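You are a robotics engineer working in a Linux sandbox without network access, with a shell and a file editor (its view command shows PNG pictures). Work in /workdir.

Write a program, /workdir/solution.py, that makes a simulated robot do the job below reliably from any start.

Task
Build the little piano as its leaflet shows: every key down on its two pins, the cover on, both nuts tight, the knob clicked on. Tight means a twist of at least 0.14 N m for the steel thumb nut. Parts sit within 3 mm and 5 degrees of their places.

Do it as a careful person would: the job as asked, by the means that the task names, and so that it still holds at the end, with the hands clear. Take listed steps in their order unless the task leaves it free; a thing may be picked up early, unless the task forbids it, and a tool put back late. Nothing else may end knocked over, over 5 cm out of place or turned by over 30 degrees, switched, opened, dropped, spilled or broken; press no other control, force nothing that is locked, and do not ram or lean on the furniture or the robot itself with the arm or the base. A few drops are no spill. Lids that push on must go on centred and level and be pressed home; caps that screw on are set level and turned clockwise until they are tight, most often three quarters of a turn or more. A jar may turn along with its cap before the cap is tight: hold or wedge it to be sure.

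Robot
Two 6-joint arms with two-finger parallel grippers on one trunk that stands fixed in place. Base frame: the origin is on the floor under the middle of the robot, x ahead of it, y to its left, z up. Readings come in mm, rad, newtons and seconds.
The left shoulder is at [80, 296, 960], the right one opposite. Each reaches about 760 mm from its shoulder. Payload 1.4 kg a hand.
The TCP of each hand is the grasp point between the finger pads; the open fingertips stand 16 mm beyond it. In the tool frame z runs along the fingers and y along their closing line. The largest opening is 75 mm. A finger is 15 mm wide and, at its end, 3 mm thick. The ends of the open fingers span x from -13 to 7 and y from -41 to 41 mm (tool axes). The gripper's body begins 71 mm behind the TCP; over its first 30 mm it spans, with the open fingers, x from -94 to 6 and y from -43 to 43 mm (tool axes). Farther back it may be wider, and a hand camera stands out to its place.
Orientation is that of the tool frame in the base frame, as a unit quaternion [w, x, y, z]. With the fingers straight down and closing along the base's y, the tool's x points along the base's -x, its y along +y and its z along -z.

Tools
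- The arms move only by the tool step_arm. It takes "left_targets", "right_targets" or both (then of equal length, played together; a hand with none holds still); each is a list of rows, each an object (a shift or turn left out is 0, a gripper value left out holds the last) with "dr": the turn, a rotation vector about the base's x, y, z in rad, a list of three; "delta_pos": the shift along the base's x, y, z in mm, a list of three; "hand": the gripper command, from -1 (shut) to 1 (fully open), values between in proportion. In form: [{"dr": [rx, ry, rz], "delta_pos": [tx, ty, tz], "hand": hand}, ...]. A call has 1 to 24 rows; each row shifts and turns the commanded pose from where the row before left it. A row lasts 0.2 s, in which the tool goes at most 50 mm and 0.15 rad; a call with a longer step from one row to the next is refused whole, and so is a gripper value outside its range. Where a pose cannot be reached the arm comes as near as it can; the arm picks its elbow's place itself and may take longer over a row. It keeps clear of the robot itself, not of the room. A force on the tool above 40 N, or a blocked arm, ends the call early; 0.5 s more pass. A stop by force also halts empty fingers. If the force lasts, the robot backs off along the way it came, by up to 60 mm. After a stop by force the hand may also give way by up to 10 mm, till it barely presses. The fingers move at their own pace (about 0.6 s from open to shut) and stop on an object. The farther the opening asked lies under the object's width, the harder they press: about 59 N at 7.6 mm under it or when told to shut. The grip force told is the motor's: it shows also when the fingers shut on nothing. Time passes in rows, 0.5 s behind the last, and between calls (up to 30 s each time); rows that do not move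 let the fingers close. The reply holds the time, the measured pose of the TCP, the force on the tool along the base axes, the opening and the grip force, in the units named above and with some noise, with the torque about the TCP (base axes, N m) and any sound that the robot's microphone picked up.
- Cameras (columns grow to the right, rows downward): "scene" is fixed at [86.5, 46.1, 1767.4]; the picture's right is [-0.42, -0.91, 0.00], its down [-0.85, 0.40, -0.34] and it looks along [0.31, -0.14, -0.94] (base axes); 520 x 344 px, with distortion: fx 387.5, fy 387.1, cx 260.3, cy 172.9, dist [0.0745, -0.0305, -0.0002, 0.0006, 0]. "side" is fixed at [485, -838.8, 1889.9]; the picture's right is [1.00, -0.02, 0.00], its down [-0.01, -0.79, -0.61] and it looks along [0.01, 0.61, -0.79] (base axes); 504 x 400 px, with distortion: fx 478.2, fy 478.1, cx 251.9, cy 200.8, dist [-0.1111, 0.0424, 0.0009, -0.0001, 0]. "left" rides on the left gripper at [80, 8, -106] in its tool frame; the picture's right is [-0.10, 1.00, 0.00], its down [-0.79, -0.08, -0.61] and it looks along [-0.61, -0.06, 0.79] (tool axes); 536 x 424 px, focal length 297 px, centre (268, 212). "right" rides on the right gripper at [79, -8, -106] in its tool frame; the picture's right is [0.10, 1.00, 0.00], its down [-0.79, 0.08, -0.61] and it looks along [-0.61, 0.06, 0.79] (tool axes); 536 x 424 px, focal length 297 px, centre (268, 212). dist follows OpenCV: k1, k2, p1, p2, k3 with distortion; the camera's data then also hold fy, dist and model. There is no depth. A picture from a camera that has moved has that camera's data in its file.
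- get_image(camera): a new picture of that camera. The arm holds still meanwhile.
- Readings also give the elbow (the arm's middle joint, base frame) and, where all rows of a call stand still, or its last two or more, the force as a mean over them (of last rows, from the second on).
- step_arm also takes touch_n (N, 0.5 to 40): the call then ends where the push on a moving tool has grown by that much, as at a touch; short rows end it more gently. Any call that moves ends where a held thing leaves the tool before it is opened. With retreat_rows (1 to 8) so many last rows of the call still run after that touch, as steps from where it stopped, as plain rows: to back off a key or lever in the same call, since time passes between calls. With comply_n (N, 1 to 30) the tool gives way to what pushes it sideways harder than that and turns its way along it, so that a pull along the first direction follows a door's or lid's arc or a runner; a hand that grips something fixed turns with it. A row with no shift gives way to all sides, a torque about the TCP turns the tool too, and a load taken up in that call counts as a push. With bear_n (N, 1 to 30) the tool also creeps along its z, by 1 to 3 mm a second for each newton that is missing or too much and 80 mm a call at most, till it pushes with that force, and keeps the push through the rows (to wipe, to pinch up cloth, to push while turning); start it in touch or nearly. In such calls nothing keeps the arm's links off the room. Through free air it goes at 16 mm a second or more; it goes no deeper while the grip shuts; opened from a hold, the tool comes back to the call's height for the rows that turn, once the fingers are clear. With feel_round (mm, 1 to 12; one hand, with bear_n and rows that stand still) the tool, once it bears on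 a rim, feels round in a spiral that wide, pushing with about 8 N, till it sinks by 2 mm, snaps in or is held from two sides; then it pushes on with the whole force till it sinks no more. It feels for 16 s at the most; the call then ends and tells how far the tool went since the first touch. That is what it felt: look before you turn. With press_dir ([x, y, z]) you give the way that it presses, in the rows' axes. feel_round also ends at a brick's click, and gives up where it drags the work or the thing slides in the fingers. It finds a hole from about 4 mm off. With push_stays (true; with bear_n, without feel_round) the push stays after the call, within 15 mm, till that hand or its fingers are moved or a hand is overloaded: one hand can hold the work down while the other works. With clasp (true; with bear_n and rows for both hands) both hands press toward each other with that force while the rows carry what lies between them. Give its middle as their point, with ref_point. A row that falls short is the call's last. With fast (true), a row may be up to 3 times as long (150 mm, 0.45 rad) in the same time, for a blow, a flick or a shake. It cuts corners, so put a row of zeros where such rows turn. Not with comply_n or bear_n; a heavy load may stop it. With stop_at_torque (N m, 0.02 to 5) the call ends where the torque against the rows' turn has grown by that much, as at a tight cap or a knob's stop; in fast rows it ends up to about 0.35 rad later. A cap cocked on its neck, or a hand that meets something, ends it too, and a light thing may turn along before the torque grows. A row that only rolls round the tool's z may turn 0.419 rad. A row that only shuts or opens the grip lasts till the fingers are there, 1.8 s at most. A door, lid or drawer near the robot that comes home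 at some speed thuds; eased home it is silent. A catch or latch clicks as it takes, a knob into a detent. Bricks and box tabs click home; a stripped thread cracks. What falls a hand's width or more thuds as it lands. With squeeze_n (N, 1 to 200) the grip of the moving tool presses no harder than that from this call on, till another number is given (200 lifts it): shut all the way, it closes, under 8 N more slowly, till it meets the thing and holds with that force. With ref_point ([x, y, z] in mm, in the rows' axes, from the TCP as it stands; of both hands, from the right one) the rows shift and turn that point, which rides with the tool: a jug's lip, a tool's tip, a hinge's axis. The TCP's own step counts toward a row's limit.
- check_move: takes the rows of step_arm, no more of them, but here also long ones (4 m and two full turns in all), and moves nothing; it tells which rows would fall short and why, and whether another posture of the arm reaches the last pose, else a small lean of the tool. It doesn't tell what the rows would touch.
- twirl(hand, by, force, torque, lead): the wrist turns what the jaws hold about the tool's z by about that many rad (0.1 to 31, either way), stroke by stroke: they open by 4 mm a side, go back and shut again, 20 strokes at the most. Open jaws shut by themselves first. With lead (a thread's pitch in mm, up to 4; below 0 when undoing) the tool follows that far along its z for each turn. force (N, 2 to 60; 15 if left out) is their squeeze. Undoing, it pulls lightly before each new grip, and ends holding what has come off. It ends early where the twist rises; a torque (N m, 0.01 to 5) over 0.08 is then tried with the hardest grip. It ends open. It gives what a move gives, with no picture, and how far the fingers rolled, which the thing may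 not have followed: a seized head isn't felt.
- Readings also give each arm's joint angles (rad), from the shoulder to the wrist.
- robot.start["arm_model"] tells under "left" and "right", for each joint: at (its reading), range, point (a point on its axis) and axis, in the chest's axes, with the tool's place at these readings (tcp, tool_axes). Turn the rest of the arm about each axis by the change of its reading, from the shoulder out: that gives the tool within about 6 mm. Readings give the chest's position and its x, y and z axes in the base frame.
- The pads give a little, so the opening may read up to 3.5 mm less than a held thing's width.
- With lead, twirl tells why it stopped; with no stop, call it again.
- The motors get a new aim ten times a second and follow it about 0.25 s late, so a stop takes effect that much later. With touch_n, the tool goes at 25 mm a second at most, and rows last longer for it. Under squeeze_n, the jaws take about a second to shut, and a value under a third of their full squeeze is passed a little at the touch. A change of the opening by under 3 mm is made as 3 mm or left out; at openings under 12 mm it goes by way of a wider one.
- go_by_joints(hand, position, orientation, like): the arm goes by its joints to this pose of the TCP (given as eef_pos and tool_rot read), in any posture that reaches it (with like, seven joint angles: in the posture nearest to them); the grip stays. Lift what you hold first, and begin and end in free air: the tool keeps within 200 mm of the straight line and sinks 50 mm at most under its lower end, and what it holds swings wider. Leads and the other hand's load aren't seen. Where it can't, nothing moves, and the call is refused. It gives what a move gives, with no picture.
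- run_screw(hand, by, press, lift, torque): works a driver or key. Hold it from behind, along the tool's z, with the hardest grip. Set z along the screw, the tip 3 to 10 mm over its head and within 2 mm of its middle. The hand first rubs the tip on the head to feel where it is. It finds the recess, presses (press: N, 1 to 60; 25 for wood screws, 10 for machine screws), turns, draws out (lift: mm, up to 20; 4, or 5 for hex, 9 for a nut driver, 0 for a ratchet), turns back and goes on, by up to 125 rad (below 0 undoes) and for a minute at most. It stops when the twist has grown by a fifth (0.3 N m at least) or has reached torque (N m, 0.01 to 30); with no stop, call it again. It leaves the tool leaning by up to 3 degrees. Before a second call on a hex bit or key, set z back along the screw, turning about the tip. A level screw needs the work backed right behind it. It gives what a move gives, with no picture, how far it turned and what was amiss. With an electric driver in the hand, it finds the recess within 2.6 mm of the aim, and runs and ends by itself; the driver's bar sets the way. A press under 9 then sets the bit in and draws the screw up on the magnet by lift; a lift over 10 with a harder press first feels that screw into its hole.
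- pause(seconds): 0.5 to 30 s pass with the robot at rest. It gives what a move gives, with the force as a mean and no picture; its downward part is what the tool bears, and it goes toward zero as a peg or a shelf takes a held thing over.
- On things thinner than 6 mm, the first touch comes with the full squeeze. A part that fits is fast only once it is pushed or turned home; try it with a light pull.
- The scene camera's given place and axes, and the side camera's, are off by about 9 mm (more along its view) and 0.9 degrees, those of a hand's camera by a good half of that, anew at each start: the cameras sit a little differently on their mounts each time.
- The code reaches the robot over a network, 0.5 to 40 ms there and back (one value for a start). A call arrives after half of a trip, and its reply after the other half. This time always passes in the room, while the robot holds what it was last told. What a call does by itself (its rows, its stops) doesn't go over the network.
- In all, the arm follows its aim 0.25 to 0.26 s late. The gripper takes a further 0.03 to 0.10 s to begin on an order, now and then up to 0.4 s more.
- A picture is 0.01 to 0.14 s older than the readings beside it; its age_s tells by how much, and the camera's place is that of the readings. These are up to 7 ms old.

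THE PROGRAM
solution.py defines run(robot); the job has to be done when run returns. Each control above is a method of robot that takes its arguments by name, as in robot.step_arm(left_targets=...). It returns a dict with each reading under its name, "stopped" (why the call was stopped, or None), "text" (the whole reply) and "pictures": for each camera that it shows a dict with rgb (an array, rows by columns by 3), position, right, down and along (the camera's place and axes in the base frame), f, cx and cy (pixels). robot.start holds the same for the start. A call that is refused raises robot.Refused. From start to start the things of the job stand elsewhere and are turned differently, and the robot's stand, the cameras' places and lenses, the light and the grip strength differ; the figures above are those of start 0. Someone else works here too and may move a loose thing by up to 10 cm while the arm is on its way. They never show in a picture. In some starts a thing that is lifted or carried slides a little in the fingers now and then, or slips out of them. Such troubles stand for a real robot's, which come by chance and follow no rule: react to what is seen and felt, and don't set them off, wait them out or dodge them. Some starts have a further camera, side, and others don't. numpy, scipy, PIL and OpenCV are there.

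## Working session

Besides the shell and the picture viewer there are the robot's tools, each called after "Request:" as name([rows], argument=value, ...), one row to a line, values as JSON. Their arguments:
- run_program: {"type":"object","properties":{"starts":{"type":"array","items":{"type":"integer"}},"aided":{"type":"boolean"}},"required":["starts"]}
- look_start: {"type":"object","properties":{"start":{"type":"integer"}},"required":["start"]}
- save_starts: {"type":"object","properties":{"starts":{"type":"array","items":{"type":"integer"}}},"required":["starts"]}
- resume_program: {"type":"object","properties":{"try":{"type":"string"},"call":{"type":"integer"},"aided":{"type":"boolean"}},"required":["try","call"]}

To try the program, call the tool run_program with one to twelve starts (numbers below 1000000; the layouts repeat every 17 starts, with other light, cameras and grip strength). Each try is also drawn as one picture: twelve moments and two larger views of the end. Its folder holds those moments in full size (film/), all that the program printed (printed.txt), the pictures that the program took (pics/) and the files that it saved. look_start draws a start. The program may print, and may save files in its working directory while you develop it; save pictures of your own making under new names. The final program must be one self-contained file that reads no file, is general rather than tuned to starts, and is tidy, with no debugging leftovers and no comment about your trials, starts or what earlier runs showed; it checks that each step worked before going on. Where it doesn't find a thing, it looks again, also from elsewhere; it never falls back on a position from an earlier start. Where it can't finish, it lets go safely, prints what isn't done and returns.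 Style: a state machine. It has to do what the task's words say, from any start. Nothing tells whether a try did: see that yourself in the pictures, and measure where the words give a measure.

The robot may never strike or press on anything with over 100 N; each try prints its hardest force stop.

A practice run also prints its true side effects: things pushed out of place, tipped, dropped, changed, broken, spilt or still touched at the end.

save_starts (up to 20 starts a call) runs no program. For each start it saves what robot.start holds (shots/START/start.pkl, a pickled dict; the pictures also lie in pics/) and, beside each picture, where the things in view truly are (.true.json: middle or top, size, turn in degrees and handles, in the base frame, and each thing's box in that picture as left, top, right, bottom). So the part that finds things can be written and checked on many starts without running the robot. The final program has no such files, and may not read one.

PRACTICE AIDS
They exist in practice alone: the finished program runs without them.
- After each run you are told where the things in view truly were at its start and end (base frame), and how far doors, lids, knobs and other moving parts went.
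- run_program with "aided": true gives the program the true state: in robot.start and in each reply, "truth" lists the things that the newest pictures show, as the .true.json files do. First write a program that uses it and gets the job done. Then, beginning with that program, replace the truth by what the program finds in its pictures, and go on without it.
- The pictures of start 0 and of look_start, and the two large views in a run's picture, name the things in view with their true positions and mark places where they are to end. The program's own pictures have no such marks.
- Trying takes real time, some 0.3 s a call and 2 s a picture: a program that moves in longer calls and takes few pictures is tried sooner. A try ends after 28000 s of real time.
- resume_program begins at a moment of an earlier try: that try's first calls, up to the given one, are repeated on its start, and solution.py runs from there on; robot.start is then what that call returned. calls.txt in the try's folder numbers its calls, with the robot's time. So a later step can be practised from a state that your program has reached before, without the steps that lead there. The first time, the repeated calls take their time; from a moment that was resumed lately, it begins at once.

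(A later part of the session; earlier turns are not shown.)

```bash
cd /workdir && cat src/c_vision.py src/d_belief.py
```

```text
# --------------------------------------------------------------------------
# Seeing: shapes are laid over a picture and moved till their edges fit it
# --------------------------------------------------------------------------
Fit = namedtuple("Fit", "pose root target support holes seen")
DIRECTIONS = 16


def camera_pose(picture):
    axes = np.array([picture[key] for key in ("right", "down", "along")], float).T
    return pose(picture["position"], Rotation.from_matrix(axes).as_matrix())


def behind_boxes(points, eye, boxes, margin):
    """Which points the boxes, grown by the margin, hide from the eye."""
    if not len(boxes):
        return np.zeros(len(points), bool)
    ray = (eye - points)[:, None]
    ray = np.where(np.abs(ray) < 1e-9, 1e-9, ray)
    a = (boxes[:, 0] - margin - points[:, None]) / ray
    b = (boxes[:, 1] + margin - points[:, None]) / ray
    enter, leave = np.minimum(a, b).max(2), np.maximum(a, b).min(2)
    return ((leave > np.maximum(enter, 0)) & (enter < 1)).any(1)


class Lens:
    """A pinhole camera and the pixels that its gripper leaves free."""

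    def __init__(self, picture):
        self.focal = picture["f"]
        self.centre = np.array([picture["cx"], picture["cy"]]) - 0.5
        self.free = np.zeros(picture["rgb"].shape[:2], np.uint8)
        self.free[4:-4, 4:-4] = 1

    def project(self, points):
        return points[..., :2] / np.maximum(points[..., 2:], 1.0) * self.focal + self.centre

    def pixels(self, uv):
        height, width = self.free.shape
        uv = (uv + 0.5).astype(int)
        return np.clip(uv[..., 1], 0, height - 1), np.clip(uv[..., 0], 0, width - 1)

    def shows(self, points):
        return self.free[self.pixels(self.project(points))] > 0

    def mask_gripper(self, mount, width, margin=2, fingers=True):
        outlines = [np.array([(7, y, z) for y, z in ((-90, -59), (90, -59), (90, -120), (-90, -120))])]
        outlines += finger_outlines(width) if fingers else []
        mask = np.zeros_like(self.free)
        for outline in outlines:
            uv = self.project(carry(inv(mount), outline))
            cv2.fillPoly(mask, [np.round(uv).astype(np.int32)], 1)
        disc = cv2.getStructuringElement(cv2.MORPH_ELLIPSE, (2 * margin + 1,) * 2)
        self.free = self.free & (1 - cv2.dilate(mask, disc))


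class View(Lens):
    """A picture, freed of distortion, with its edge maps and tints."""

    def __init__(self, picture):
        super().__init__(picture)
        rgb = picture["rgb"]
        if picture.get("dist") is not None:
            matrix = np.diag([self.focal, self.focal, 1.0])
            matrix[:2, 2] = self.centre
            given = matrix.copy()
            given[1, 1] = picture.get("fy", self.focal)
            source = cv2.initUndistortRectifyMap(given, np.array(picture["dist"], float), None, matrix,
                                                 rgb.shape[1::-1], cv2.CV_32FC1)
            rgb = cv2.remap(rgb, *source, cv2.INTER_CUBIC)
            self.free = self.free & cv2.remap(self.free, *source, cv2.INTER_NEAREST)
        self.rgb = rgb.astype(np.float32)
        planes = [self.rgb.mean(2), self.rgb[..., 0] - self.rgb[..., 1]]
        self.planes = [cv2.GaussianBlur(plane, (0, 0), 0.6) for plane in planes]
        self.faint = [2.5 + 0.02 * cv2.blur(planes[0], (5, 5)), np.full_like(planes[1], 5.0)]
        self.maps, self.tints = {}, None

    def edge_maps(self, reach):
        """For each contrast and direction, how strong an edge lies within reach of a pixel."""
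        if reach not in self.maps:
            if reach:
                size = (2 * reach + 1,) * 2
                self.maps[reach] = np.array([cv2.blur(cv2.dilate(m, np.ones(size, np.uint8)), size)
                                             for m in self.edge_maps(0)])
            else:
                light, red = map(self.directed_edges, self.planes, self.faint)
                self.maps[0] = np.concatenate([light, np.maximum(light[:8], light[8:]), red])
        return self.maps[reach]

    @staticmethod
    def directed_edges(plane, faint):
        plane = cv2.GaussianBlur(plane, (0, 0), 0.6)
        size, angle = cv2.cartToPolar(*(cv2.Sobel(plane, -1, *d, scale=1 / 8) for d in ((1, 0), (0, 1))))
        strength = (255 * size ** 2 / (size ** 2 + faint ** 2)).astype(np.uint8)
        angle = (angle * (256 / (2 * math.pi))).astype(np.int32).astype(np.uint8)
        return np.array([strength * (angle - np.uint8((16 * k - 13) % 256) < 26)
                         for k in range(DIRECTIONS)])

    def edge_strength(self, reach, uv, normal, contrast):
        k = np.round(np.arctan2(normal[..., 1], normal[..., 0]) * DIRECTIONS / (2 * math.pi)).astype(int)
        layer = np.choose(contrast, [k % 16, (k + 8) % 16, 16 + k % 8, 24 + k % 16])
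        return self.edge_maps(reach)[(layer, *self.pixels(uv))] / 255

    def nearest_edges(self, uv, normal, contrast, reach):
        """Along each normal: the distance to the best edge within reach, and its strength."""
        steps = np.arange(-reach - 1, reach + 1.01, 0.25)
        grid = (uv[:, None, None] + steps[:, None, None] * normal[:, None, None]
                + np.array([-1, 0, 1])[:, None] * (normal[:, ::-1] * (1, -1))[:, None, None])
        grid = grid.reshape(len(uv), -1, 2).astype(np.float32)
        light, red = (cv2.remap(plane, grid, None, cv2.INTER_CUBIC).reshape(len(uv), -1, 3).mean(2)
                      for plane in self.planes)
        profile = np.where(contrast[:, None] == RED, red, light)
        slope = (profile[:, 6:] - profile[:, :-6]) / 1.5
        slope = np.choose(contrast[:, None], [slope, -slope, np.abs(slope), slope])
        a, b, c, steps = slope[:, :-2], slope[:, 1:-1], slope[:, 2:], steps[4:-4]
        peaks = np.where((b >= a) & (b > c), np.maximum(b, 0), 0)
        best = np.arange(len(uv)), (peaks / (1 + (steps / (0.6 * reach)) ** 2)).argmax(1)
        between = 0.5 * (a - c)[best] / np.minimum((a - 2 * b + c)[best], -1e-6)
        faint = np.where(contrast == RED, *(f[self.pixels(uv)] for f in self.faint[::-1]))
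        strength = peaks[best] ** 2 / (peaks[best] ** 2 + faint ** 2)
        return steps[best[1]] + 0.25 * np.clip(between, -1, 1), strength

    def tint(self, name):
        if self.tints is None:
            r, g, b = cv2.split(cv2.GaussianBlur(self.rgb, (0, 0), 0.8) + 5)
            light = (r + g + b) / 3
            small = np.where(self.free, light, np.median(light[self.free > 0]))[::4, ::4]
            around = cv2.medianBlur(np.clip(small, 1, 255).astype(np.uint8), 31)
            around = cv2.resize(around, light.shape[::-1])
            self.tints = {"light": (light > 1.15 * around) & (np.abs(r - b) < 0.25 * light),
                          "shade": light < 0.92 * around,
                          "spot": light < 0.8 * cv2.medianBlur(np.clip(light, 0, 255).astype(np.uint8), 15),
                          "steel": light > 0.62 * around, "wood": r > 1.22 * b,
                          "cream": (light > 1.1 * around) & (r > 1.04 * b) & (r < 1.6 * b),
                          "yellow": (np.minimum(r, g) > 1.3 * b) & (light > around),
                          "pale": cv2.blur(light, (7, 7)) > 0.85 * np.median(small),
                          "red": r > 1.35 * g, "green": g > 1.15 * r}
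        return self.tints[name]

    def trace(self, samples, poses):
        """Where the samples lie for one or many poses in the camera frame."""
        rotation = np.swapaxes(poses[..., :3, :3], -1, -2)
        points = samples[:, :3] @ rotation + poses[..., None, :3, 3]
        tangents, facing, backing = (samples[:, k:k + 3] @ rotation for k in (3, 6, 9))
        to_eye = -unit(points)
        shown = ((facing * to_eye).sum(-1) >= 0.1 * samples[:, 6:9].any(1)) & ((backing * to_eye).sum(-1) <= 0)
        outward = np.cross(tangents, to_eye)
        shown &= (outward ** 2).sum(-1) > 0.04
        points = points + samples[:, 12:13] * unit(outward)
        return points, -unit(outward[..., :2]), shown

    def visible(self, shape, at, others):
        """The samples that show at this pose, and their share of those that might."""
        points, _, shown = self.trace(shape.samples, at)
        shown &= ~behind_boxes(carry(inv(at), points), inv(at)[:3, 3], shape.boxes, -0.7)
        possible = shown.sum()
        shown &= self.shows(points)
        for other, place in others:
            shown[shown] = ~behind_boxes(carry(inv(place), points[shown]), inv(place)[:3, 3], other.boxes, 0.7)
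        return shape.samples[shown], shown.sum() / max(possible, 1)

    def linearise(self, samples, at):
        """Pixels, their normals and how the pixels move with a twist of the shape."""
        points, normal, _ = self.trace(samples, at)
        lens = np.zeros((len(points), 2, 3))
        lens[:, 0, 0] = lens[:, 1, 1] = 1
        lens[:, :, 2] = -points[:, :2] / points[:, 2:]
        shift = (self.focal / points[:, 2, None, None] * lens) @ at[:3, :3]
        motion = np.concatenate([shift, np.cross(samples[:, None, :3], shift)], 2)
        return self.project(points), normal, motion, self.focal / points[:, 2]

    def search(self, shape, guess, spread, others):
        """The pose within the spread (a twist covariance) whose edges meet most in the picture."""
        rng, root = np.random.default_rng(0), np.linalg.cholesky(spread + 1e-12 * np.eye(6))
        cloud, best, jitter = None, np.zeros(6), None
        for reach in (12, 6, 3, 1):
            samples, _ = self.visible(shape, guess @ twist_pose(root @ best), others)
            if len(samples) < 8:
                break
            samples = samples[::1 + len(samples) // 160]
            uv, normal, motion, _ = self.linearise(samples, guess @ twist_pose(root @ best))
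            motion = motion @ root
            stiffness = np.einsum("nik,nil->kl", motion, motion) / len(uv)
            if cloud is None and reach > 1 and np.trace(stiffness) < 2 * reach ** 2:
                continue
            for _ in range(2):
                noise = rng.standard_normal((1000, 6))
                cloud = noise if cloud is None else np.repeat(cloud, 25, 0) + noise @ jitter.T
                moved = uv + np.einsum("nik,mk->mni", motion, cloud - best, optimize=True)
                score = self.edge_strength(reach, moved, normal, samples[:, 13].astype(int)).mean(1)
                cloud = cloud[np.argsort(0.004 * (cloud ** 2).sum(1) - score)[:40]]
                jitter = np.linalg.cholesky(np.linalg.inv(4 * np.eye(6) + 3 * stiffness / reach ** 2))
            best = cloud[0]
        return guess @ twist_pose(root @ best)

    def fit(self, shape, guess, spread, others=()):
        """Fits a shape near its guessed pose; None if too little of it shows.

        The picture holds the twist d away from the fitted pose to root @ d = target.
        """
        at, prior = self.search(shape, guess, spread, others), np.linalg.inv(spread + 1e-12 * np.eye(6))
        for step, reach in enumerate((3.5, 2.5, 2.0, 2.0)):
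            if step % 2 == 0:
                samples, seen = self.visible(shape, at, others)
            if len(samples) < 8:
                return None
            uv, normal, motion, scale = self.linearise(samples, at)
            gap, strength = self.nearest_edges(uv, normal, samples[:, 13].astype(int), reach)
            rows = np.einsum("ni,nik->nk", normal, motion)
            offset, twist = pose_twist(inv(guess) @ at), np.zeros(6)
            for _ in range(4):
                miss = gap - rows @ twist
                weight = strength / (1 + (miss / (0.25 * reach)) ** 2) / (0.4 ** 2 + (0.2 * scale) ** 2)
                information = rows.T @ (weight[:, None] * rows)
                twist = np.linalg.solve(information + prior, rows.T @ (weight * gap) - prior @ offset)
            at = at @ twist_pose(twist)
        miss = gap - rows @ twist
        basis, root = np.linalg.qr(np.sqrt(weight)[:, None] * rows)
        support = strength / (1 + (miss / (0.7 + 0.25 * scale)) ** 4)
        holes = support[np.isin(samples[:, 14], shape.holes)]
        return Fit(at, root, basis.T @ (np.sqrt(weight) * miss), support.mean(),
                   holes.mean() if len(holes) > 4 else 0.5, seen)

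    def propose(self, shape, camera, spots, reach=3, allowed=None):
        """Scores the shape lying flat with its first tinted point at each spot, any way round."""
        (tint, anchor), to_camera = shape.tints[0], inv(camera)
        points = carry(to_camera, np.c_[spots, np.full(len(spots), TABLE + anchor[2])])
        spots = spots[self.shows(points) & self.tint(tint)[self.pixels(self.project(points))]]
        turns = turn(2, np.arange(0, 360, 4 if shape.turns else 360) * DEG)
        rotation = np.tile(turns, (len(spots), 1, 1))
        places = np.repeat(np.c_[spots, np.full(len(spots), TABLE + anchor[2])], len(turns), 0)
        places = places - rotation @ np.array(anchor, float)
        faults = np.zeros(len(places), int)
        for tint, point in shape.tints[1:]:
            points = carry(to_camera, places + rotation @ np.array(point, float))
            faults += ~self.tint(tint)[self.pixels(self.project(points))] & self.shows(points)
            keep = faults <= 2 * (shape is CASE)
            rotation, places, faults = rotation[keep], places[keep], faults[keep]
        poses = pose(places, rotation)
        poses = poses[allowed(poses)] if allowed else poses
        for count, samples in ((1500, shape.samples[::1 + len(shape.samples) // 40]), (300, shape.samples)):
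            scores = [np.zeros(0)]
            for first in range(0, len(poses), 2000):
                points, normal, shown = self.trace(samples, to_camera @ poses[first:first + 2000])
                seen = shown & self.shows(points)
                strength = self.edge_strength(reach, self.project(points), normal, samples[:, 13].astype(int))
                scores.append((strength * seen).sum(1) / (0.7 * seen.sum(1) + 0.3 * shown.sum(1) + 1))
            scores = np.concatenate(scores)
            order = np.argsort(-scores)[:count]
            poses, scores = poses[order], scores[order]
        return poses, scores

    def locate(self, shape, camera, spots, load=(), facing=None):
        """The pose of one large thing that bears a load of parts, or that faces a point; or None."""
        def faces(poses):
            local = inv(poses) @ np.r_[facing, 1]
            return (np.abs(local[:, 0]) < 300) & (local[:, 1] < -40) & (inv(poses)[:, 1, 3] < -300)

        poses, _ = self.propose(shape, camera, spots, 2, None if facing is None else faces)
        spread = spread_of((8, 8, 5), (0.01, 0.01, 0.06))
        fits = [self.fit(shape, at, spread, [(part, at @ seat) for part, seat in load])
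                for at in inv(camera) @ poses[:48:4]]
        fit = max((f for f in fits if f), key=lambda f: f.support * min(f.seen + 0.3, 1), default=None)
        if fit and fit.support > 0.45:
            at = camera @ fit.pose
            return flat_pose(*at[:2, 3], TABLE, yaw_of(at))
        return None

    def candidates(self, shapes, camera, spread, others, tries):
        """Fits of the shapes lying on the table, the best first, with their poses there.

        spread is the camera's twist covariance in the base frame.
        """
        spots = table_spots(camera[:2, 3], 450, 3.0 if shapes[0].turns else 1.5)
        proposals = [(score, shape, at) for shape in shapes for at, score in zip(*self.propose(shape, camera, spots))]
        tried, found = [], []
        for score, shape, at in sorted(proposals, key=lambda p: -p[0]):
            if score < 0.35 or len(tried) >= tries:
                break
            middle = carry(at, shape.middle)
            if any(shape is s and np.linalg.norm(middle - m) < 14 and at[:2, 0] @ x > 0.9 for s, m, x in tried):
                continue
            if any(covers(s, camera @ place, middle, 2) for s, place in others):
                continue
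            tried.append((shape, middle, at[:2, 0]))
            to_part = adjoint(inv(at))
            doubt = to_part @ spread @ to_part.T + flat_spread(shape, 3, 3 * DEG)
            fit = self.fit(shape, inv(camera) @ at, doubt, others)
            if fit:
                found.append((shape, fit))
        return sorted(found, key=lambda f: -merit(f[1]))


def merit(fit):
    return fit.support + 0.15 * fit.holes + 0.1 * fit.seen


def table_spots(centre, reach, step):
    line = np.arange(-reach, reach, step)
    return np.stack(np.meshgrid(line, line), -1).reshape(-1, 2) + centre


def covers(shape, at, point, margin):
    local = carry(inv(at), point + UP)
    low, high = shape.boxes[:, 0] - margin, shape.boxes[:, 1] + margin
    return ((local > low) & (local < high)).all(1).any()


def flat_spread(shape, shift, angle):
    """The twist covariance of a thing that slides and turns about its middle on the table."""
    about = adjoint(pose(shape.middle))
    return about @ spread_of((shift, shift, 0.2), (0.002, 0.002, angle * shape.turns + 1e-4)) @ about.T


# --------------------------------------------------------------------------
# One Kalman filter holds the arms' true build and the things' places
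# --------------------------------------------------------------------------
class Belief:
    def __init__(self):
        self.mean, self.cov = np.zeros(0), np.zeros((0, 0))
        self.first_mean, self.first_sigma = np.zeros(0), np.zeros(0)

    def allot(self, sigma, mean=0.0):
        """Adds unknowns and returns their indices."""
        index = len(self.mean) + np.arange(len(sigma))
        mean = np.broadcast_to(mean, len(sigma))
        self.mean, self.first_mean = np.r_[self.mean, mean], np.r_[self.first_mean, mean]
        self.first_sigma = np.r_[self.first_sigma, sigma]
        self.cov = np.pad(self.cov, (0, len(sigma)))
        self.cov[index, index] = np.square(sigma)
        return index

    def fade(self, index, kept):
        """Lets unknowns of zero mean drift, keeping only a share of what is known."""
        self.mean[index] *= kept
        self.cov[index] *= kept
        self.cov[:, index] *= kept
        self.cov[index, index] += (1 - kept ** 2) * self.first_sigma[index] ** 2

    def surprise(self, rows, gap):
        return gap @ np.linalg.solve(rows @ self.cov @ rows.T + np.eye(len(gap)), gap)

    def absorb(self, rows, gap):
        """Takes in readings of unit noise; a surprising one counts for less."""
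        noise = max(1.0, self.surprise(rows, gap) / 20) ** 2
        shared = rows @ self.cov
        gain = np.linalg.solve(shared @ rows.T + noise * np.eye(len(gap)), shared).T
        self.mean = self.mean + gain @ gap
        self.cov = self.cov - gain @ shared
        self.cov = (self.cov + self.cov.T) / 2


# Joint readings, and on which side of its play each joint rests (-1..1).
Stance = namedtuple("Stance", "q play")


class ArmModel:
    """Where the tool and the camera truly are for given joint readings."""

    def __init__(self, belief, start, side):
        self.belief = belief
        self.kinematics = Kinematics(start["arm_model"][side], start["chest position"])
        self.given_mount = inv(read_pose(start, side)) @ camera_pose(start["pictures"][side])
        self.offset = belief.allot([3.5 * DEG] * 6)
        self.footing = belief.allot([10, 10, 10, 1.5 * DEG, 1.5 * DEG, 0.1 * DEG])
        self.mounting = belief.allot([4.5] * 3 + [0.55 * DEG] * 3)
        self.play = belief.allot(np.array([8, 3, 3, 4, 8, 8]) * 0.01 * DEG,
                                 np.array([13, 0, 0, 0, 6, 6]) * 0.01 * DEG)
        self.sag = belief.allot([0.5 * DEG] * 3)
        self.slop = belief.allot([0.08 * DEG, 0.06 * DEG, 0.06 * DEG] + [0.12 * DEG] * 3)
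        self.pictured = Stance(np.zeros(6), np.zeros(6))

    def mount(self):
        return self.given_mount @ twist_pose(self.belief.mean[self.mounting])

    def base(self):
        at = self.kinematics.base
        return pose(at) @ twist_pose(self.belief.mean[self.footing]) @ pose(-at)

    def kept(self, q):
        """How much of the slop that the last picture showed still holds at q."""
        return np.exp(-np.linalg.norm(q - self.pictured.q, axis=-1, keepdims=True) / 0.3)

    def levers(self, q):
        frames = self.kinematics.frames(q)
        reach = [np.linalg.norm(f[..., :2, 3] - self.kinematics.base[:2], axis=-1) for f in frames]
        return np.stack([(reach[5] + reach[6]) / 2 - reach[i] for i in (1, 2, 3)], -1) / 400

    def deviation(self, q, play):
        x = self.belief.mean
        out = x[self.offset] - x[self.play] * play + x[self.slop] * self.kept(q)
        out[..., 1:4] += x[self.sag] * self.levers(q)
        return out

    def tool(self, stance):
        return self.base() @ self.kinematics.forward(stance.q + self.deviation(*stance))

    def angles_for(self, tool, play=0.0):
        """The readings that bring the tool to true poses, and the room that they leave."""
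        true = self.kinematics.inverse(inv(self.base()) @ tool)
        q = true - self.deviation(true - self.belief.mean[self.offset], play)
        return q, np.minimum(self.kinematics.room(q), true[..., 2] - self.kinematics.straight - 0.15)

    def camera_motion(self, stance):
        """The camera's twist in the base frame for a change of each unknown."""
        frames = self.base() @ np.array(self.kinematics.frames(stance.q + self.deviation(*stance)))
        screws = np.array([adjoint(f)[:, 3 + k] for f, k in zip(frames, Kinematics.AXES)]).T
        out = np.zeros((6, len(self.belief.mean)))
        out[:, self.offset] = out[:, self.slop] = screws
        out[:, self.play] = -screws * stance.play
        out[:, self.sag] = screws[:, 1:4] * self.levers(stance.q)
        out[:, self.footing] = adjoint(self.base() @ pose(self.kinematics.base))
        out[:, self.mounting] = adjoint(frames[6] @ self.mount())
        return out

    def begin_picture(self, stance):
        moved = np.abs(stance.q - self.pictured.q).max() > 0.0012
        self.belief.fade(self.slop, self.kept(stance.q)[0] * (0.8 if moved else 0.99))
        self.pictured = stance


def read_pose(reply, side):
    w, x, y, z = reply[side + "_tool_rot"]
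    return pose(reply[side + "_eef_pos"], Rotation.from_quat([x, y, z, w]).as_matrix())


class Thing:
    """A part of the kit. It lies on the table, is held by an arm or sits on the case."""

    def __init__(self, belief, shape, at, sigma=(30, 30, 0.3)):
        self.belief, self.shape = belief, shape
        self.holder = self.grip = self.carrier = self.seat = None
        self.index = belief.allot(sigma, (*at[:2, 3], yaw_of(at)))
        self.sightings = self.misses = 0

    @property
    def pose(self):
        if self.holder:
            return self.holder.tool @ self.grip
        if self.carrier:
            return self.carrier.pose @ self.seat
        x, y, yaw = self.belief.mean[self.index]
        return flat_pose(x, y, TABLE, yaw)

    @property
    def middle(self):
        return carry(self.pose, self.shape.middle)

    @property
    def loose(self):
        return not (self.holder or self.carrier)

    def motion(self):
        """Its twist in the base frame for a change of each unknown."""
        if self.carrier:
            return self.carrier.motion()
        out = np.zeros((6, len(self.belief.mean)))
        out[:, self.index] = adjoint(pose(self.pose[:3, 3]))[:, [0, 1, 5]]
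        return out

    def doubt(self, shift, angle):
        """Allows for the thing having been moved by about so much."""
        self.belief.cov[self.index, self.index] += np.square([shift, shift, angle])

    def lay(self, at, shift, angle):
        self.holder = self.carrier = None
        self.belief.fade(self.index, 0.0)
        self.belief.mean[self.index] = *at[:2, 3], yaw_of(at)
        self.belief.cov[self.index, self.index] = np.square([shift, shift, angle])


def sighting_rows(model, stance, thing):
    """Where the camera should see the thing, and how that twists with each unknown."""
    at = thing.pose
    rows = adjoint(inv(at)) @ (thing.motion() - model.camera_motion(stance))
    return inv(model.tool(stance) @ model.mount()) @ at, rows


def sighting_equation(model, stance, thing, fit):
    """A fit of a thing (of the fingers, for None) as a reading for the filter."""
    if thing is None:
        expected, rows = inv(model.mount()), np.zeros((6, len(model.belief.mean)))
        rows[:, model.mounting] = -adjoint(model.mount())
        wobble = spread_of(0.3, 0.25 * DEG)
    else:
        expected, rows = sighting_rows(model, stance, thing)
        wobble = spread_of(0.04, 0.03 * DEG) if thing.shape is CASE else spread_of(0.3, 0.35 * DEG)
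    noise = np.linalg.cholesky(np.eye(6) + fit.root @ wobble @ fit.root.T)
    gap = fit.target - fit.root @ pose_twist(inv(fit.pose) @ expected)
    return np.linalg.solve(noise, fit.root @ rows), np.linalg.solve(noise, gap)


def spread_of(shift, angle):
    return np.diag(np.r_[np.broadcast_to(shift, 3), np.broadcast_to(angle, 3)] ** 2.0)


def replay(belief, shots):
    """Runs the filter over the shots again, linearised about its present mean."""
    about, equations = belief.mean.copy(), []
    for model, stance, sightings in shots:
        about[model.slop] = 0
    belief.mean = about.copy()
    for model, stance, sightings in shots:
        equations.append([sighting_equation(model, stance, *s) for s in sightings])
    belief.mean, belief.cov = belief.first_mean.copy(), np.diag(belief.first_sigma ** 2)
    for (model, stance, _), shot in zip(shots, equations):
        model.begin_picture(stance)
        for rows, gap in shot:
            belief.absorb(rows, gap - rows @ (belief.mean - about))
```

```bash
cd /workdir && cat src/e_arm.py src/f_world.py
```

```text
# --------------------------------------------------------------------------
# An arm: true poses in, rows for step_arm out
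# --------------------------------------------------------------------------
OPEN, SHUT = 75.0, 4.0
ROW_SHIFT, ROW_TURN = 45.0, 0.14


def tool_spheres(width):
    """Centres and radii that fill the fingers, the gripper's body and the camera."""
    spheres = []
    for z, count in ((14, 3), (9, 4), (3, 5), (-5, 5), (-15, 5), (-32, 4), (-55, 3)):
        thickness = np.interp(-z, -FINGER[4:7, 2], FINGER[4:7, 1])
        for x in np.linspace(6, max(-7 - 0.9 * max(12 - z, 0), -80), count):
            spheres += [(x, side * (width / 2 + y), z, 0) for side in (1, -1) for y in (0, thickness)]
    spheres += [(x, y, -86, 16) for x in (-80, -44, -8) for y in (-34, 0, 34)]
    return np.array(spheres + [(-44, 0, -130, 38), (80, 0, -108, 22), (40, 0, -112, 12)], float)


class Arm:
    def __init__(self, robot, belief, side):
        self.robot, self.side = robot, side
        self.model = ArmModel(belief, robot.start, side)
        self.kinematics = self.model.kinematics
        self.stance = Stance(self.kinematics.inverse(read_pose(robot.start, side)), np.zeros(6))
        self.read(robot.start)
        self.aim = self.stance.q
        self.held = None

    @property
    def tool(self):
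        return self.model.tool(self.stance)

    @property
    def camera(self):
        return self.tool @ self.model.mount()

    def read(self, reply):
        q = self.kinematics.inverse(read_pose(reply, self.side))
        self.stance = Stance(q, np.clip(self.stance.play + (q - self.stance.q) / (0.15 * DEG), -1, 1))
        self.width = reply[self.side + "_width"]
        self.force = np.array(reply.get(self.side + "_mean force", reply[self.side + "_wrist_force"]))
        self.torque = np.array(reply[self.side + "_wrist_torque"])
        self.reply = reply

    def load(self):
        return carry(self.held.grip, self.held.shape.rim()) if self.held else ()

    def spheres(self, tools, q, width, load=()):
        """The hand, points of its load and the wrist as spheres in the base frame, for a stack of poses."""
        local = np.vstack([tool_spheres(width), np.c_[np.reshape(load, (-1, 3)), np.zeros(len(load))]])
        hand = local[:, :3] @ np.swapaxes(tools[:, :3, :3], 1, 2) + tools[:, None, :3, 3]
        frames = self.kinematics.frames(q)
        wrist = [frames[3][:, :3, 3], frames[5][:, :3, 3], (frames[4] @ (45, 0, 0, 1))[:, :3]]
        return np.concatenate([hand, np.stack(wrist, 1)], 1), np.r_[local[:, 3], 50, 45, 42]

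    def rows_through(self, angles):
        """Rows from the aim through the given joint angles, none of them too long."""
        rows, last = [], self.aim
        for q in angles:
            for count in itertools.count(1):
                poses = self.kinematics.forward(np.linspace(last, q, count + 1))
                steps = [(b[:3, 3] - a[:3, 3], rot_log(b[:3, :3] @ a[:3, :3].T)) for a, b in zip(poses, poses[1:])]
                if all(np.linalg.norm(s) < ROW_SHIFT and np.linalg.norm(r) < ROW_TURN for s, r in steps):
                    break
            rows += [{"delta_pos": s.tolist(), "dr": r.tolist()} for s, r in steps]
            last = q
        return rows

    def play(self, angles, width=None, rest=0, **options):
        """Runs through joint angles, then rests for some rows; False if it was cut short."""
        rows = self.rows_through(angles) + [{"delta_pos": [0, 0, 0]} for _ in range(rest)]
        if width is not None:
            rows[0]["hand"] = float(np.clip(2 * width / OPEN - 1, -1, 1))
        for first in range(0, len(rows), 24):
            self.read(self.robot.step_arm(**{self.side + "_targets": rows[first:first + 24]}, **options))
            if self.reply["stopped"] or "short" in self.reply["text"] or "reach" in self.reply["text"]:
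                self.aim = self.stance.q
                return False
        self.aim = angles[-1] if len(angles) else self.aim
        return True

    def set_width(self, width, **options):
        return self.play([], width, rest=2, **options)

    def line_to(self, goal, step, start=None):
        """Joint angles along the straight line to a true pose, about step mm apart."""
        start = self.tool if start is None else start
        shift, spin = goal[:3, 3] - start[:3, 3], rot_log(goal[:3, :3] @ start[:3, :3].T)
        count = max(1, math.ceil((np.linalg.norm(shift) + 150 * np.linalg.norm(spin)) / step))
        shares = np.arange(1, count + 1) / count
        poses = pose(start[:3, 3] + shares[:, None] * shift, [rot_exp(s * spin) @ start[:3, :3] for s in shares])
        side = self.stance.play
        for _ in range(2):
            angles, _ = self.model.angles_for(poses, side)
            side = np.clip(self.stance.play + (angles - self.stance.q) / (0.3 * DEG), -1, 1)
        return list(angles)

    def move(self, goal, step=15.0, **options):
        return self.play(self.line_to(goal, step), **options)

    def rise(self, height, step=15.0, **options):
        return self.move(shifted(self.tool, height * UP), step, **options)

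    def settle(self, goal, points, tolerance, tries=12):
        """Nudges the aim till points of the tool frame are within the tolerance (per axis) of the goal."""
        for _ in range(tries):
            if (np.abs(carry(self.tool, points) - carry(goal, points)) < tolerance).all():
                return True
            wanted = self.line_to(goal, 1000)[-1]
            self.play([self.aim + 0.6 * (wanted - self.stance.q)], rest=1)
        return False


# --------------------------------------------------------------------------
# The bench: what is known of it, looking at it, and moving over it
# --------------------------------------------------------------------------
STOCK = {KEY_C: 2, KEY_D: 3, KEY_E: 2, KEY_TOP: 1, BLACK: 5, COVER: 1, NUT: 2, KNOB: 1}
TRAVEL_HEIGHT = TABLE + 100
# The robot's beam and column.
TRUNK = Shape("trunk", [(-120, -470, 830, 135, 470, 900), (-90, -90, 0, 90, 90, 900)])


class Trouble(Exception):
    """A step did not work."""


def box_distance(points, boxes):
    excess = np.maximum(boxes[:, 0] - points[..., None, :], points[..., None, :] - boxes[:, 1])
    return (np.linalg.norm(np.maximum(excess, 0), axis=-1) + np.minimum(excess.max(-1), 0)).min(-1)


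def gaps_to(solids, centres, radii):
    """For each row of spheres, the least gap (up to 40 mm) to any of the solids."""
    gaps = np.full(len(centres), 40.0)
    for shape, at in solids:
        low, high = shape.boxes[:, 0].min(0), shape.boxes[:, 1].max(0)
        local = carry(inv(at), centres)
        rows, columns = np.nonzero((np.abs(local - (low + high) / 2) - (high - low) / 2).max(-1) < radii + 40)
        np.minimum.at(gaps, rows, box_distance(local[rows, columns], shape.boxes) - radii[columns])
    return gaps


class Bench:
    def __init__(self, robot):
        self.robot, self.belief = robot, Belief()
        self.arms = [Arm(robot, self.belief, side) for side in ("left", "right")]
        self.case, self.leaflet, self.parts, self.hints = None, None, [], []
        self.scene, self.scene_error = None, np.eye(4)
        self.shots, self.rng = [], np.random.default_rng(0)

    @property
    def things(self):
        return [self.case] + self.parts

    def solids(self, without=()):
        return [(t.shape, t.pose) for t in self.things if t and t not in without]

    def fixtures(self):
        return [(TRUNK, np.eye(4))] + ([] if self.leaflet is None else [(LEAFLET, self.scene_error @ self.leaflet)])

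    def clearance(self, arm, tools, width, solids=(), load=()):
        """For true tool poses: joint room, the gap to the fixtures and the gap to the solids."""
        q, room = arm.model.angles_for(tools)
        wide, near = np.full(len(tools), -1.0), np.full(len(tools), -1.0)
        within = room > 0
        centres, radii = arm.spheres(tools[within], q[within], width, load)
        over_table = (centres[..., 2] - radii - TABLE)[:, radii > 0].min(1)
        wide[within] = np.minimum(gaps_to(self.fixtures(), centres, radii), over_table)
        near[within] = gaps_to(solids, centres, radii)
        return room, wide, near

    # ---- moving ----------------------------------------------------------
    def park(self, arm):
        heading = 0.45 if arm.side == "left" else -0.45
        spot = arm.kinematics.base + turn(2, heading) @ (250, 0, 40)
        if np.linalg.norm(arm.tool[:3, 3] - spot) > 30:
            self.fly(arm, pose(spot, tool_turn(heading)))

    def travel(self, arm, goal, width=None):
        for other in self.arms:
            if other is not arm:
                self.park(other)
        self.fly(arm, goal, width)

    def lifted(self, arm, tool, height):
        """Joint angles straight over a pose, as near to the height as the arm reaches."""
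        heights = np.linspace(0, max(height - tool[2, 3], 0), 6)
        q, room = arm.model.angles_for(np.array([shifted(tool, h * UP) for h in heights]))
        return q[:max(1, np.argmin(np.r_[np.minimum.accumulate(room[1:]) > 0.02, False]) + 1)]

    def fly(self, arm, goal, width=None):
        """Goes up, over to the goal by the clearest of a few routes, and down to it."""
        up, down = self.lifted(arm, arm.tool, TRAVEL_HEIGHT), self.lifted(arm, goal, TRAVEL_HEIGHT)
        if np.linalg.norm(pose_twist(inv(arm.tool) @ goal) * [1, 1, 1, 150, 150, 150]) < 25:
            up, down = up[:1], down[:1]
        drawn_in = [self.drawn_in(arm, q) for q in (up[-1], down[-1])]
        best = None
        for k, via in enumerate(([], drawn_in[:1], drawn_in[1:], drawn_in)):
            route = self.route(arm, [up[-1]] + via + [down[-1]])
            tools = arm.model.tool(Stance(route, 0.0))
            room, wide, near = self.clearance(arm, tools, arm.width, self.solids([arm.held]), arm.load())
            merit = min(min(wide.min(), near.min() + 10), 20) - 2 * k
            if best is None or merit > best[0]:
                best = merit, route
            if merit >= 20 - 2 * k:
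                break
        path = list(up[2::2]) + list(best[1]) + list(down[::-1][1:])
        if not arm.play(path, width, rest=2):
            raise Trouble(f"the {arm.side} arm was stopped on its way")
        arm.aim = arm.aim + 0.25 * (arm.stance.q - arm.aim)

    @staticmethod
    def drawn_in(arm, q):
        home = arm.kinematics.inverse(pose(arm.kinematics.base + (340, 0, -20), tool_turn(0)))
        return np.r_[np.clip(q[0], -1.0, 1.0), home[1:5], q[5]]

    @staticmethod
    def route(arm, stops):
        """Eased joint angles through the stops that never sag under the lower end."""
        path = [stops[0]]
        for a, b in zip(stops, stops[1:]):
            ends = arm.kinematics.forward(np.array([a, b]))
            count = math.ceil(max(np.linalg.norm(ends[0, :3, 3] - ends[1, :3, 3]) / 26, np.abs(b - a).max() / 0.09, 1))
            shares = np.linspace(0, 1, count + 1)[1:, None]
            q = a + shares ** 2 * (3 - 2 * shares) * (b - a)
            poses = arm.kinematics.forward(q)
            poses[:, 2, 3] = np.maximum(poses[:, 2, 3], ends[:, 2, 3].min())
            raised = arm.kinematics.inverse(poses)
            path += list(np.where(arm.kinematics.room(raised)[:, None] > 0, raised, q))

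    # ---- looking ---------------------------------------------------------
    def photograph(self, arm, fingers=True):
        view = View(self.robot.get_image(camera=arm.side)["pictures"][arm.side])
        view.mask_gripper(arm.model.mount(), arm.width, 2 if fingers else 8, fingers)
        arm.model.begin_picture(arm.stance)
        if self.shots is not None:
            self.shots.append((arm.model, arm.stance, []))
        return view

    def hiding(self, camera, without=()):
        return [(shape, inv(camera) @ at) for shape, at in self.solids(without) + self.fixtures()[1:]]

    def note(self, arm, thing, fit):
        self.belief.absorb(*sighting_equation(arm.model, arm.stance, thing, fit))
        if self.shots is not None:
            self.shots[-1][2].append((thing, fit))

    def sight(self, arm, view, thing, shift=0.7, angle=0.7 * DEG):
        """Fits a thing near where it is believed to be; None if it is hardly in view."""
        expected, rows = sighting_rows(arm.model, arm.stance, thing)
        others = self.hiding(arm.camera, [thing])
        if np.linalg.norm(carry(expected, thing.shape.middle)) > 420:
            return None
        if view.visible(thing.shape, expected, others)[1] < (0.12 if thing is self.case else 0.45):
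            return None
        spread = 1.5 * rows @ self.belief.cov @ rows.T + flat_spread(thing.shape, shift, angle)
        return view.fit(thing.shape, expected, spread, others)

    def look(self, arm, view=None):
        """Takes a picture and updates all that lies in it; returns it and who was confirmed."""
        view, seen = view or self.photograph(arm), []
        eye = arm.camera[:3, 3]
        for thing in sorted((t for t in self.things if t.loose),
                            key=lambda t: (t is not self.case, np.linalg.norm(t.middle - eye))):
            fit, enough = self.sight(arm, view, thing), 0.55 if thing is self.case else 0.62
            if fit and fit.support < enough + 0.06:
                wider = self.sight(arm, view, thing, 4, 4 * DEG)
                fit = wider if wider and wider.support > fit.support + 0.1 else fit
            if fit and fit.support > enough:
                if thing.shape in WHITES and thing.sightings < 3 and fit.seen > 0.8:
                    fit = self.identify(arm, view, thing, fit)
                if self.belief.surprise(*sighting_equation(arm.model, arm.stance, thing, fit)) > 30:
                    gap = pose_twist(inv(thing.pose) @ arm.camera @ fit.pose)
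                    thing.doubt(np.linalg.norm(gap[:2]), abs(gap[5]))
                self.note(arm, thing, fit)
                thing.sightings, thing.misses = thing.sightings + 1, 0
                seen.append(thing)
            elif fit and fit.seen > 0.7:
                thing.misses += 1
        return view, seen

    def identify(self, arm, view, key, fit):
        """Tries the other kinds of white key, also end for end, and keeps what fits best."""
        half_turn = pose(2 * key.shape.middle, turn(2, math.pi))
        others, best = self.hiding(arm.camera, [key]), (merit(fit) + 0.03, key.shape, fit)
        for shape, at in itertools.product(WHITES, (fit.pose, fit.pose @ half_turn)):
            rival = view.fit(shape, at, flat_spread(shape, 1, 0.5 * DEG) + spread_of(0.3, 0.002), others)
            if rival and merit(rival) > best[0]:
                best = merit(rival), shape, rival
        if best[2] is not fit:
            key.shape, key.sightings = best[1], 0
            key.lay(arm.camera @ best[2].pose, 10, 10 * DEG)
        return best[2]

    def discover(self, arm, view):
        """Adds the unknown parts that lie in the picture; those seen in part become hints."""
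        self.parts = [t for t in self.parts if not t.loose or t.misses < 2]
        motion = arm.model.camera_motion(arm.stance)
        spread = motion @ self.belief.cov @ motion.T
        for shapes, tries in ((WHITES, 28), ((BLACK,), 10), ((COVER,), 4), ((NUT,), 6), ((KNOB,), 4)):
            if not set(shapes) & set(self.missing()):
                continue
            for shape, fit in view.candidates(shapes, arm.camera, spread, self.hiding(arm.camera), tries):
                at = arm.camera @ fit.pose
                points = carry(at, [shape.middle] + [(x, y, 0) for _, (x, y, _) in shape.tints])
                taken = any(covers(s, place, p, 0) for s, place in self.solids() + self.fixtures() for p in points)
                if taken or fit.seen < 0.3 or fit.support < 0.6:
                    continue
                near = np.linalg.norm(points[0] - arm.camera[:3, 3]) < 400
                if fit.support > 0.68 and fit.seen > 0.8 and fit.holes > 0.25 and near:
                    self.parts.append(Thing(self.belief, shape, at))
                    self.note(arm, self.parts[-1], fit)
                elif fit.support > 0.66 or shape is COVER:
                    self.hints.append((shape, at))

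    def missing(self):
        known = [t.shape for t in self.parts if t.sightings or not t.loose]
        return [shape for shape, count in STOCK.items() if known.count(shape) < count]

    def find_case(self):
        """Finds the case, and the first time also the leaflet, with a fixed camera."""
        for arm in self.arms:
            self.park(arm)
        for name in ("scene", "side"):
            if name not in self.robot.start["pictures"]:
                continue
            picture = self.robot.get_image(camera=name)["pictures"][name]
            view, camera = View(picture), camera_pose(picture)
            seated = [t for t in self.parts if t.carrier]
            case = view.locate(CASE, camera, table_spots((450, 0), 550, 6), [(t.shape, t.seat) for t in seated])
            if case is not None and self.leaflet is None:
                self.leaflet = view.locate(LEAFLET, camera, table_spots(case[:2, 3], 420, 8), (), case[:3, 3])
                self.scene = view.tint("wood"), Lens(picture), camera
            if case is not None and self.leaflet is not None:
                self.case = Thing(self.belief, CASE, self.scene_error @ case, (15, 15, 0.03))
                for thing in seated:
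                    thing.carrier = self.case
                return case
        raise Trouble("the case and its leaflet are not in sight")

    def on_table(self, points):
        """Which points the fixed camera does not show as the wood of the floor or of other furniture."""
        wood, lens, camera = self.scene
        local = carry(inv(self.scene_error @ camera), points)
        return ~(wood[lens.pixels(lens.project(local))] & lens.shows(local))

    def viewpoints(self, arm, around, heights, count=4000):
        """Clear, reachable poses at random around a point."""
        spots = np.c_[around[:2] + self.rng.uniform(-300, 300, (count, 2)), TABLE + self.rng.uniform(*heights, count)]
        heading = np.arctan2(*(spots - arm.kinematics.base)[:, 1::-1].T)
        yaw, pitch, roll = self.rng.uniform((-1.7, -0.6, -0.4), (1.7, 0.7, 0.4), (count, 3)).T
        tools = pose(spots, tool_turn(heading + yaw, pitch, roll))
        ahead = carry(inv(self.fixtures()[1][1]), spots)[:, 1] < -30
        tools = tools[(arm.model.angles_for(tools)[1] > 0.15) & (np.abs(heading) < 1.35) & ahead][:700]
        return tools[self.clearance(arm, tools, OPEN)[1] > 39]

    @staticmethod
    def in_view(arm, tools, points, width):
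        """For each tool pose, how finely (px per mm) the camera shows each point; 0 if not."""
        lens, cameras = Lens(arm.robot.start["pictures"][arm.side]), tools @ arm.model.mount()
        lens.mask_gripper(arm.model.mount(), width, 12)
        local = (points - cameras[:, None, :3, 3]) @ cameras[:, :3, :3]
        distance = np.linalg.norm(local, axis=-1)
        steepness = (cameras[:, None, 2, 3] - points[:, 2]) / distance
        return lens.shows(local) * steepness * lens.focal / distance

    def calibrate(self, arm):
        """Learns the arm's true build from views of the case and of its own fingers."""
        model, belief, good = arm.model, self.belief, 0
        for _ in range(14):
            marks = carry(self.case.pose, [(x, y, 15) for x in np.linspace(-122, 108, 5) for y in (-6, 35, 80, 128)])
            width = OPEN if good < 4 else SHUT
            tools = self.viewpoints(arm, self.case.middle, (140, 220) if good < 2 else (100, 200))
            detail = np.minimum(self.in_view(arm, tools, marks, width), 0.9 if good < 2 else 1.5).mean(1)
            if len(tools) == 0 or detail.max() < 0.15:
                break
            order = np.argsort(-detail)[:8 if good < 2 else 70]
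            self.travel(arm, max(tools[order[detail[order] > 0.5 * detail.max()]], key=lambda t: self.news(arm, t)), width)
            view = self.photograph(arm, fingers=False)
            to_tool = adjoint(model.mount())
            spread = belief.cov[np.ix_(model.mounting, model.mounting)] + spread_of(1, 0.005)
            fit = view.fit(finger_shape(arm.width), inv(model.mount()), to_tool @ spread @ to_tool.T)
            if width == OPEN and fit and fit.support > 0.6:
                self.note(arm, None, fit)
            view.mask_gripper(model.mount(), arm.width)
            good += self.case in self.look(arm, view)[1]
            replay(belief, self.shots)
            if good == 7:
                break
            if self.case.misses >= 2:
                self.find_case()
        return good >= 4

    def news(self, arm, tool):
        """How uncertain the camera's place is at a pose, and so how much a picture there tells."""
        _, rows = sighting_rows(arm.model, Stance(arm.model.angles_for(tool)[0], np.zeros(6)), self.case)
        return np.linalg.slogdet(rows @ self.belief.cov @ rows.T + spread_of(0.3, 0.003))[1]

    def survey(self, centre, reach=330.0, views=30):
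        """Looks over the table, around the centre first, till no part is missing."""
        cells = table_spots(self.case.middle[:2], 560, 35)
        cells = np.c_[cells, np.full(len(cells), TABLE)]
        ahead = carry(inv(self.fixtures()[1][1]), cells)[:, 1]
        cells = cells[(cells[:, 0] > 140) & (ahead < 90) & (ahead > -560)]
        cells = cells[[not covers(CASE, self.case.pose, cell, 0) for cell in cells]]
        weight = np.exp(-(np.linalg.norm(cells - centre, axis=1) / reach) ** 2) + 0.02
        weight *= np.where(self.on_table(cells), 1, 0.05)
        patches = cells[:, None] + [(0, 0, 0), (25, 25, 0), (25, -25, 0), (-25, 25, 0), (-25, -25, 0)]
        arm, hinted = None, [np.zeros(3)]
        for _ in range(views):
            missing = self.missing()
            if not missing:
                break
            hints = [(t.shape, t.pose) for t in self.parts if t.loose and not t.sightings] + self.hints
            for shape, at in hints:
                points = carry(at, np.vstack([shape.middle, shape.outline(12)]))
                if np.linalg.norm(hinted - points[0], axis=1).min() > 25:
                    hinted.append(points[0])
                    patches, weight = np.concatenate([patches, points[None]]), np.r_[weight, 12 if shape in missing else 2]
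            self.hints, options = [], []
            for one in self.arms:
                around = patches[self.rng.choice(len(weight), p=weight ** 2 / (weight ** 2).sum()), 0]
                tools = self.viewpoints(one, around, (80, 210))
                detail = self.in_view(one, tools, patches.reshape(-1, 3), SHUT).reshape(len(tools), len(patches), 5)
                gains = np.clip(2.5 * (detail.mean(2) - 0.5), 0, 1) * (detail > 0).all(2)
                options += [(gain @ weight * (1.3 if one is arm else 1), one, tool, gain) for tool, gain in zip(tools, gains)]
            if options:
                _, arm, tool, gain = max(options, key=lambda option: option[0])
                self.travel(arm, tool, SHUT)
                self.discover(arm, self.look(arm)[0])
                weight *= 1 - 0.85 * gain
        return not self.missing()
```

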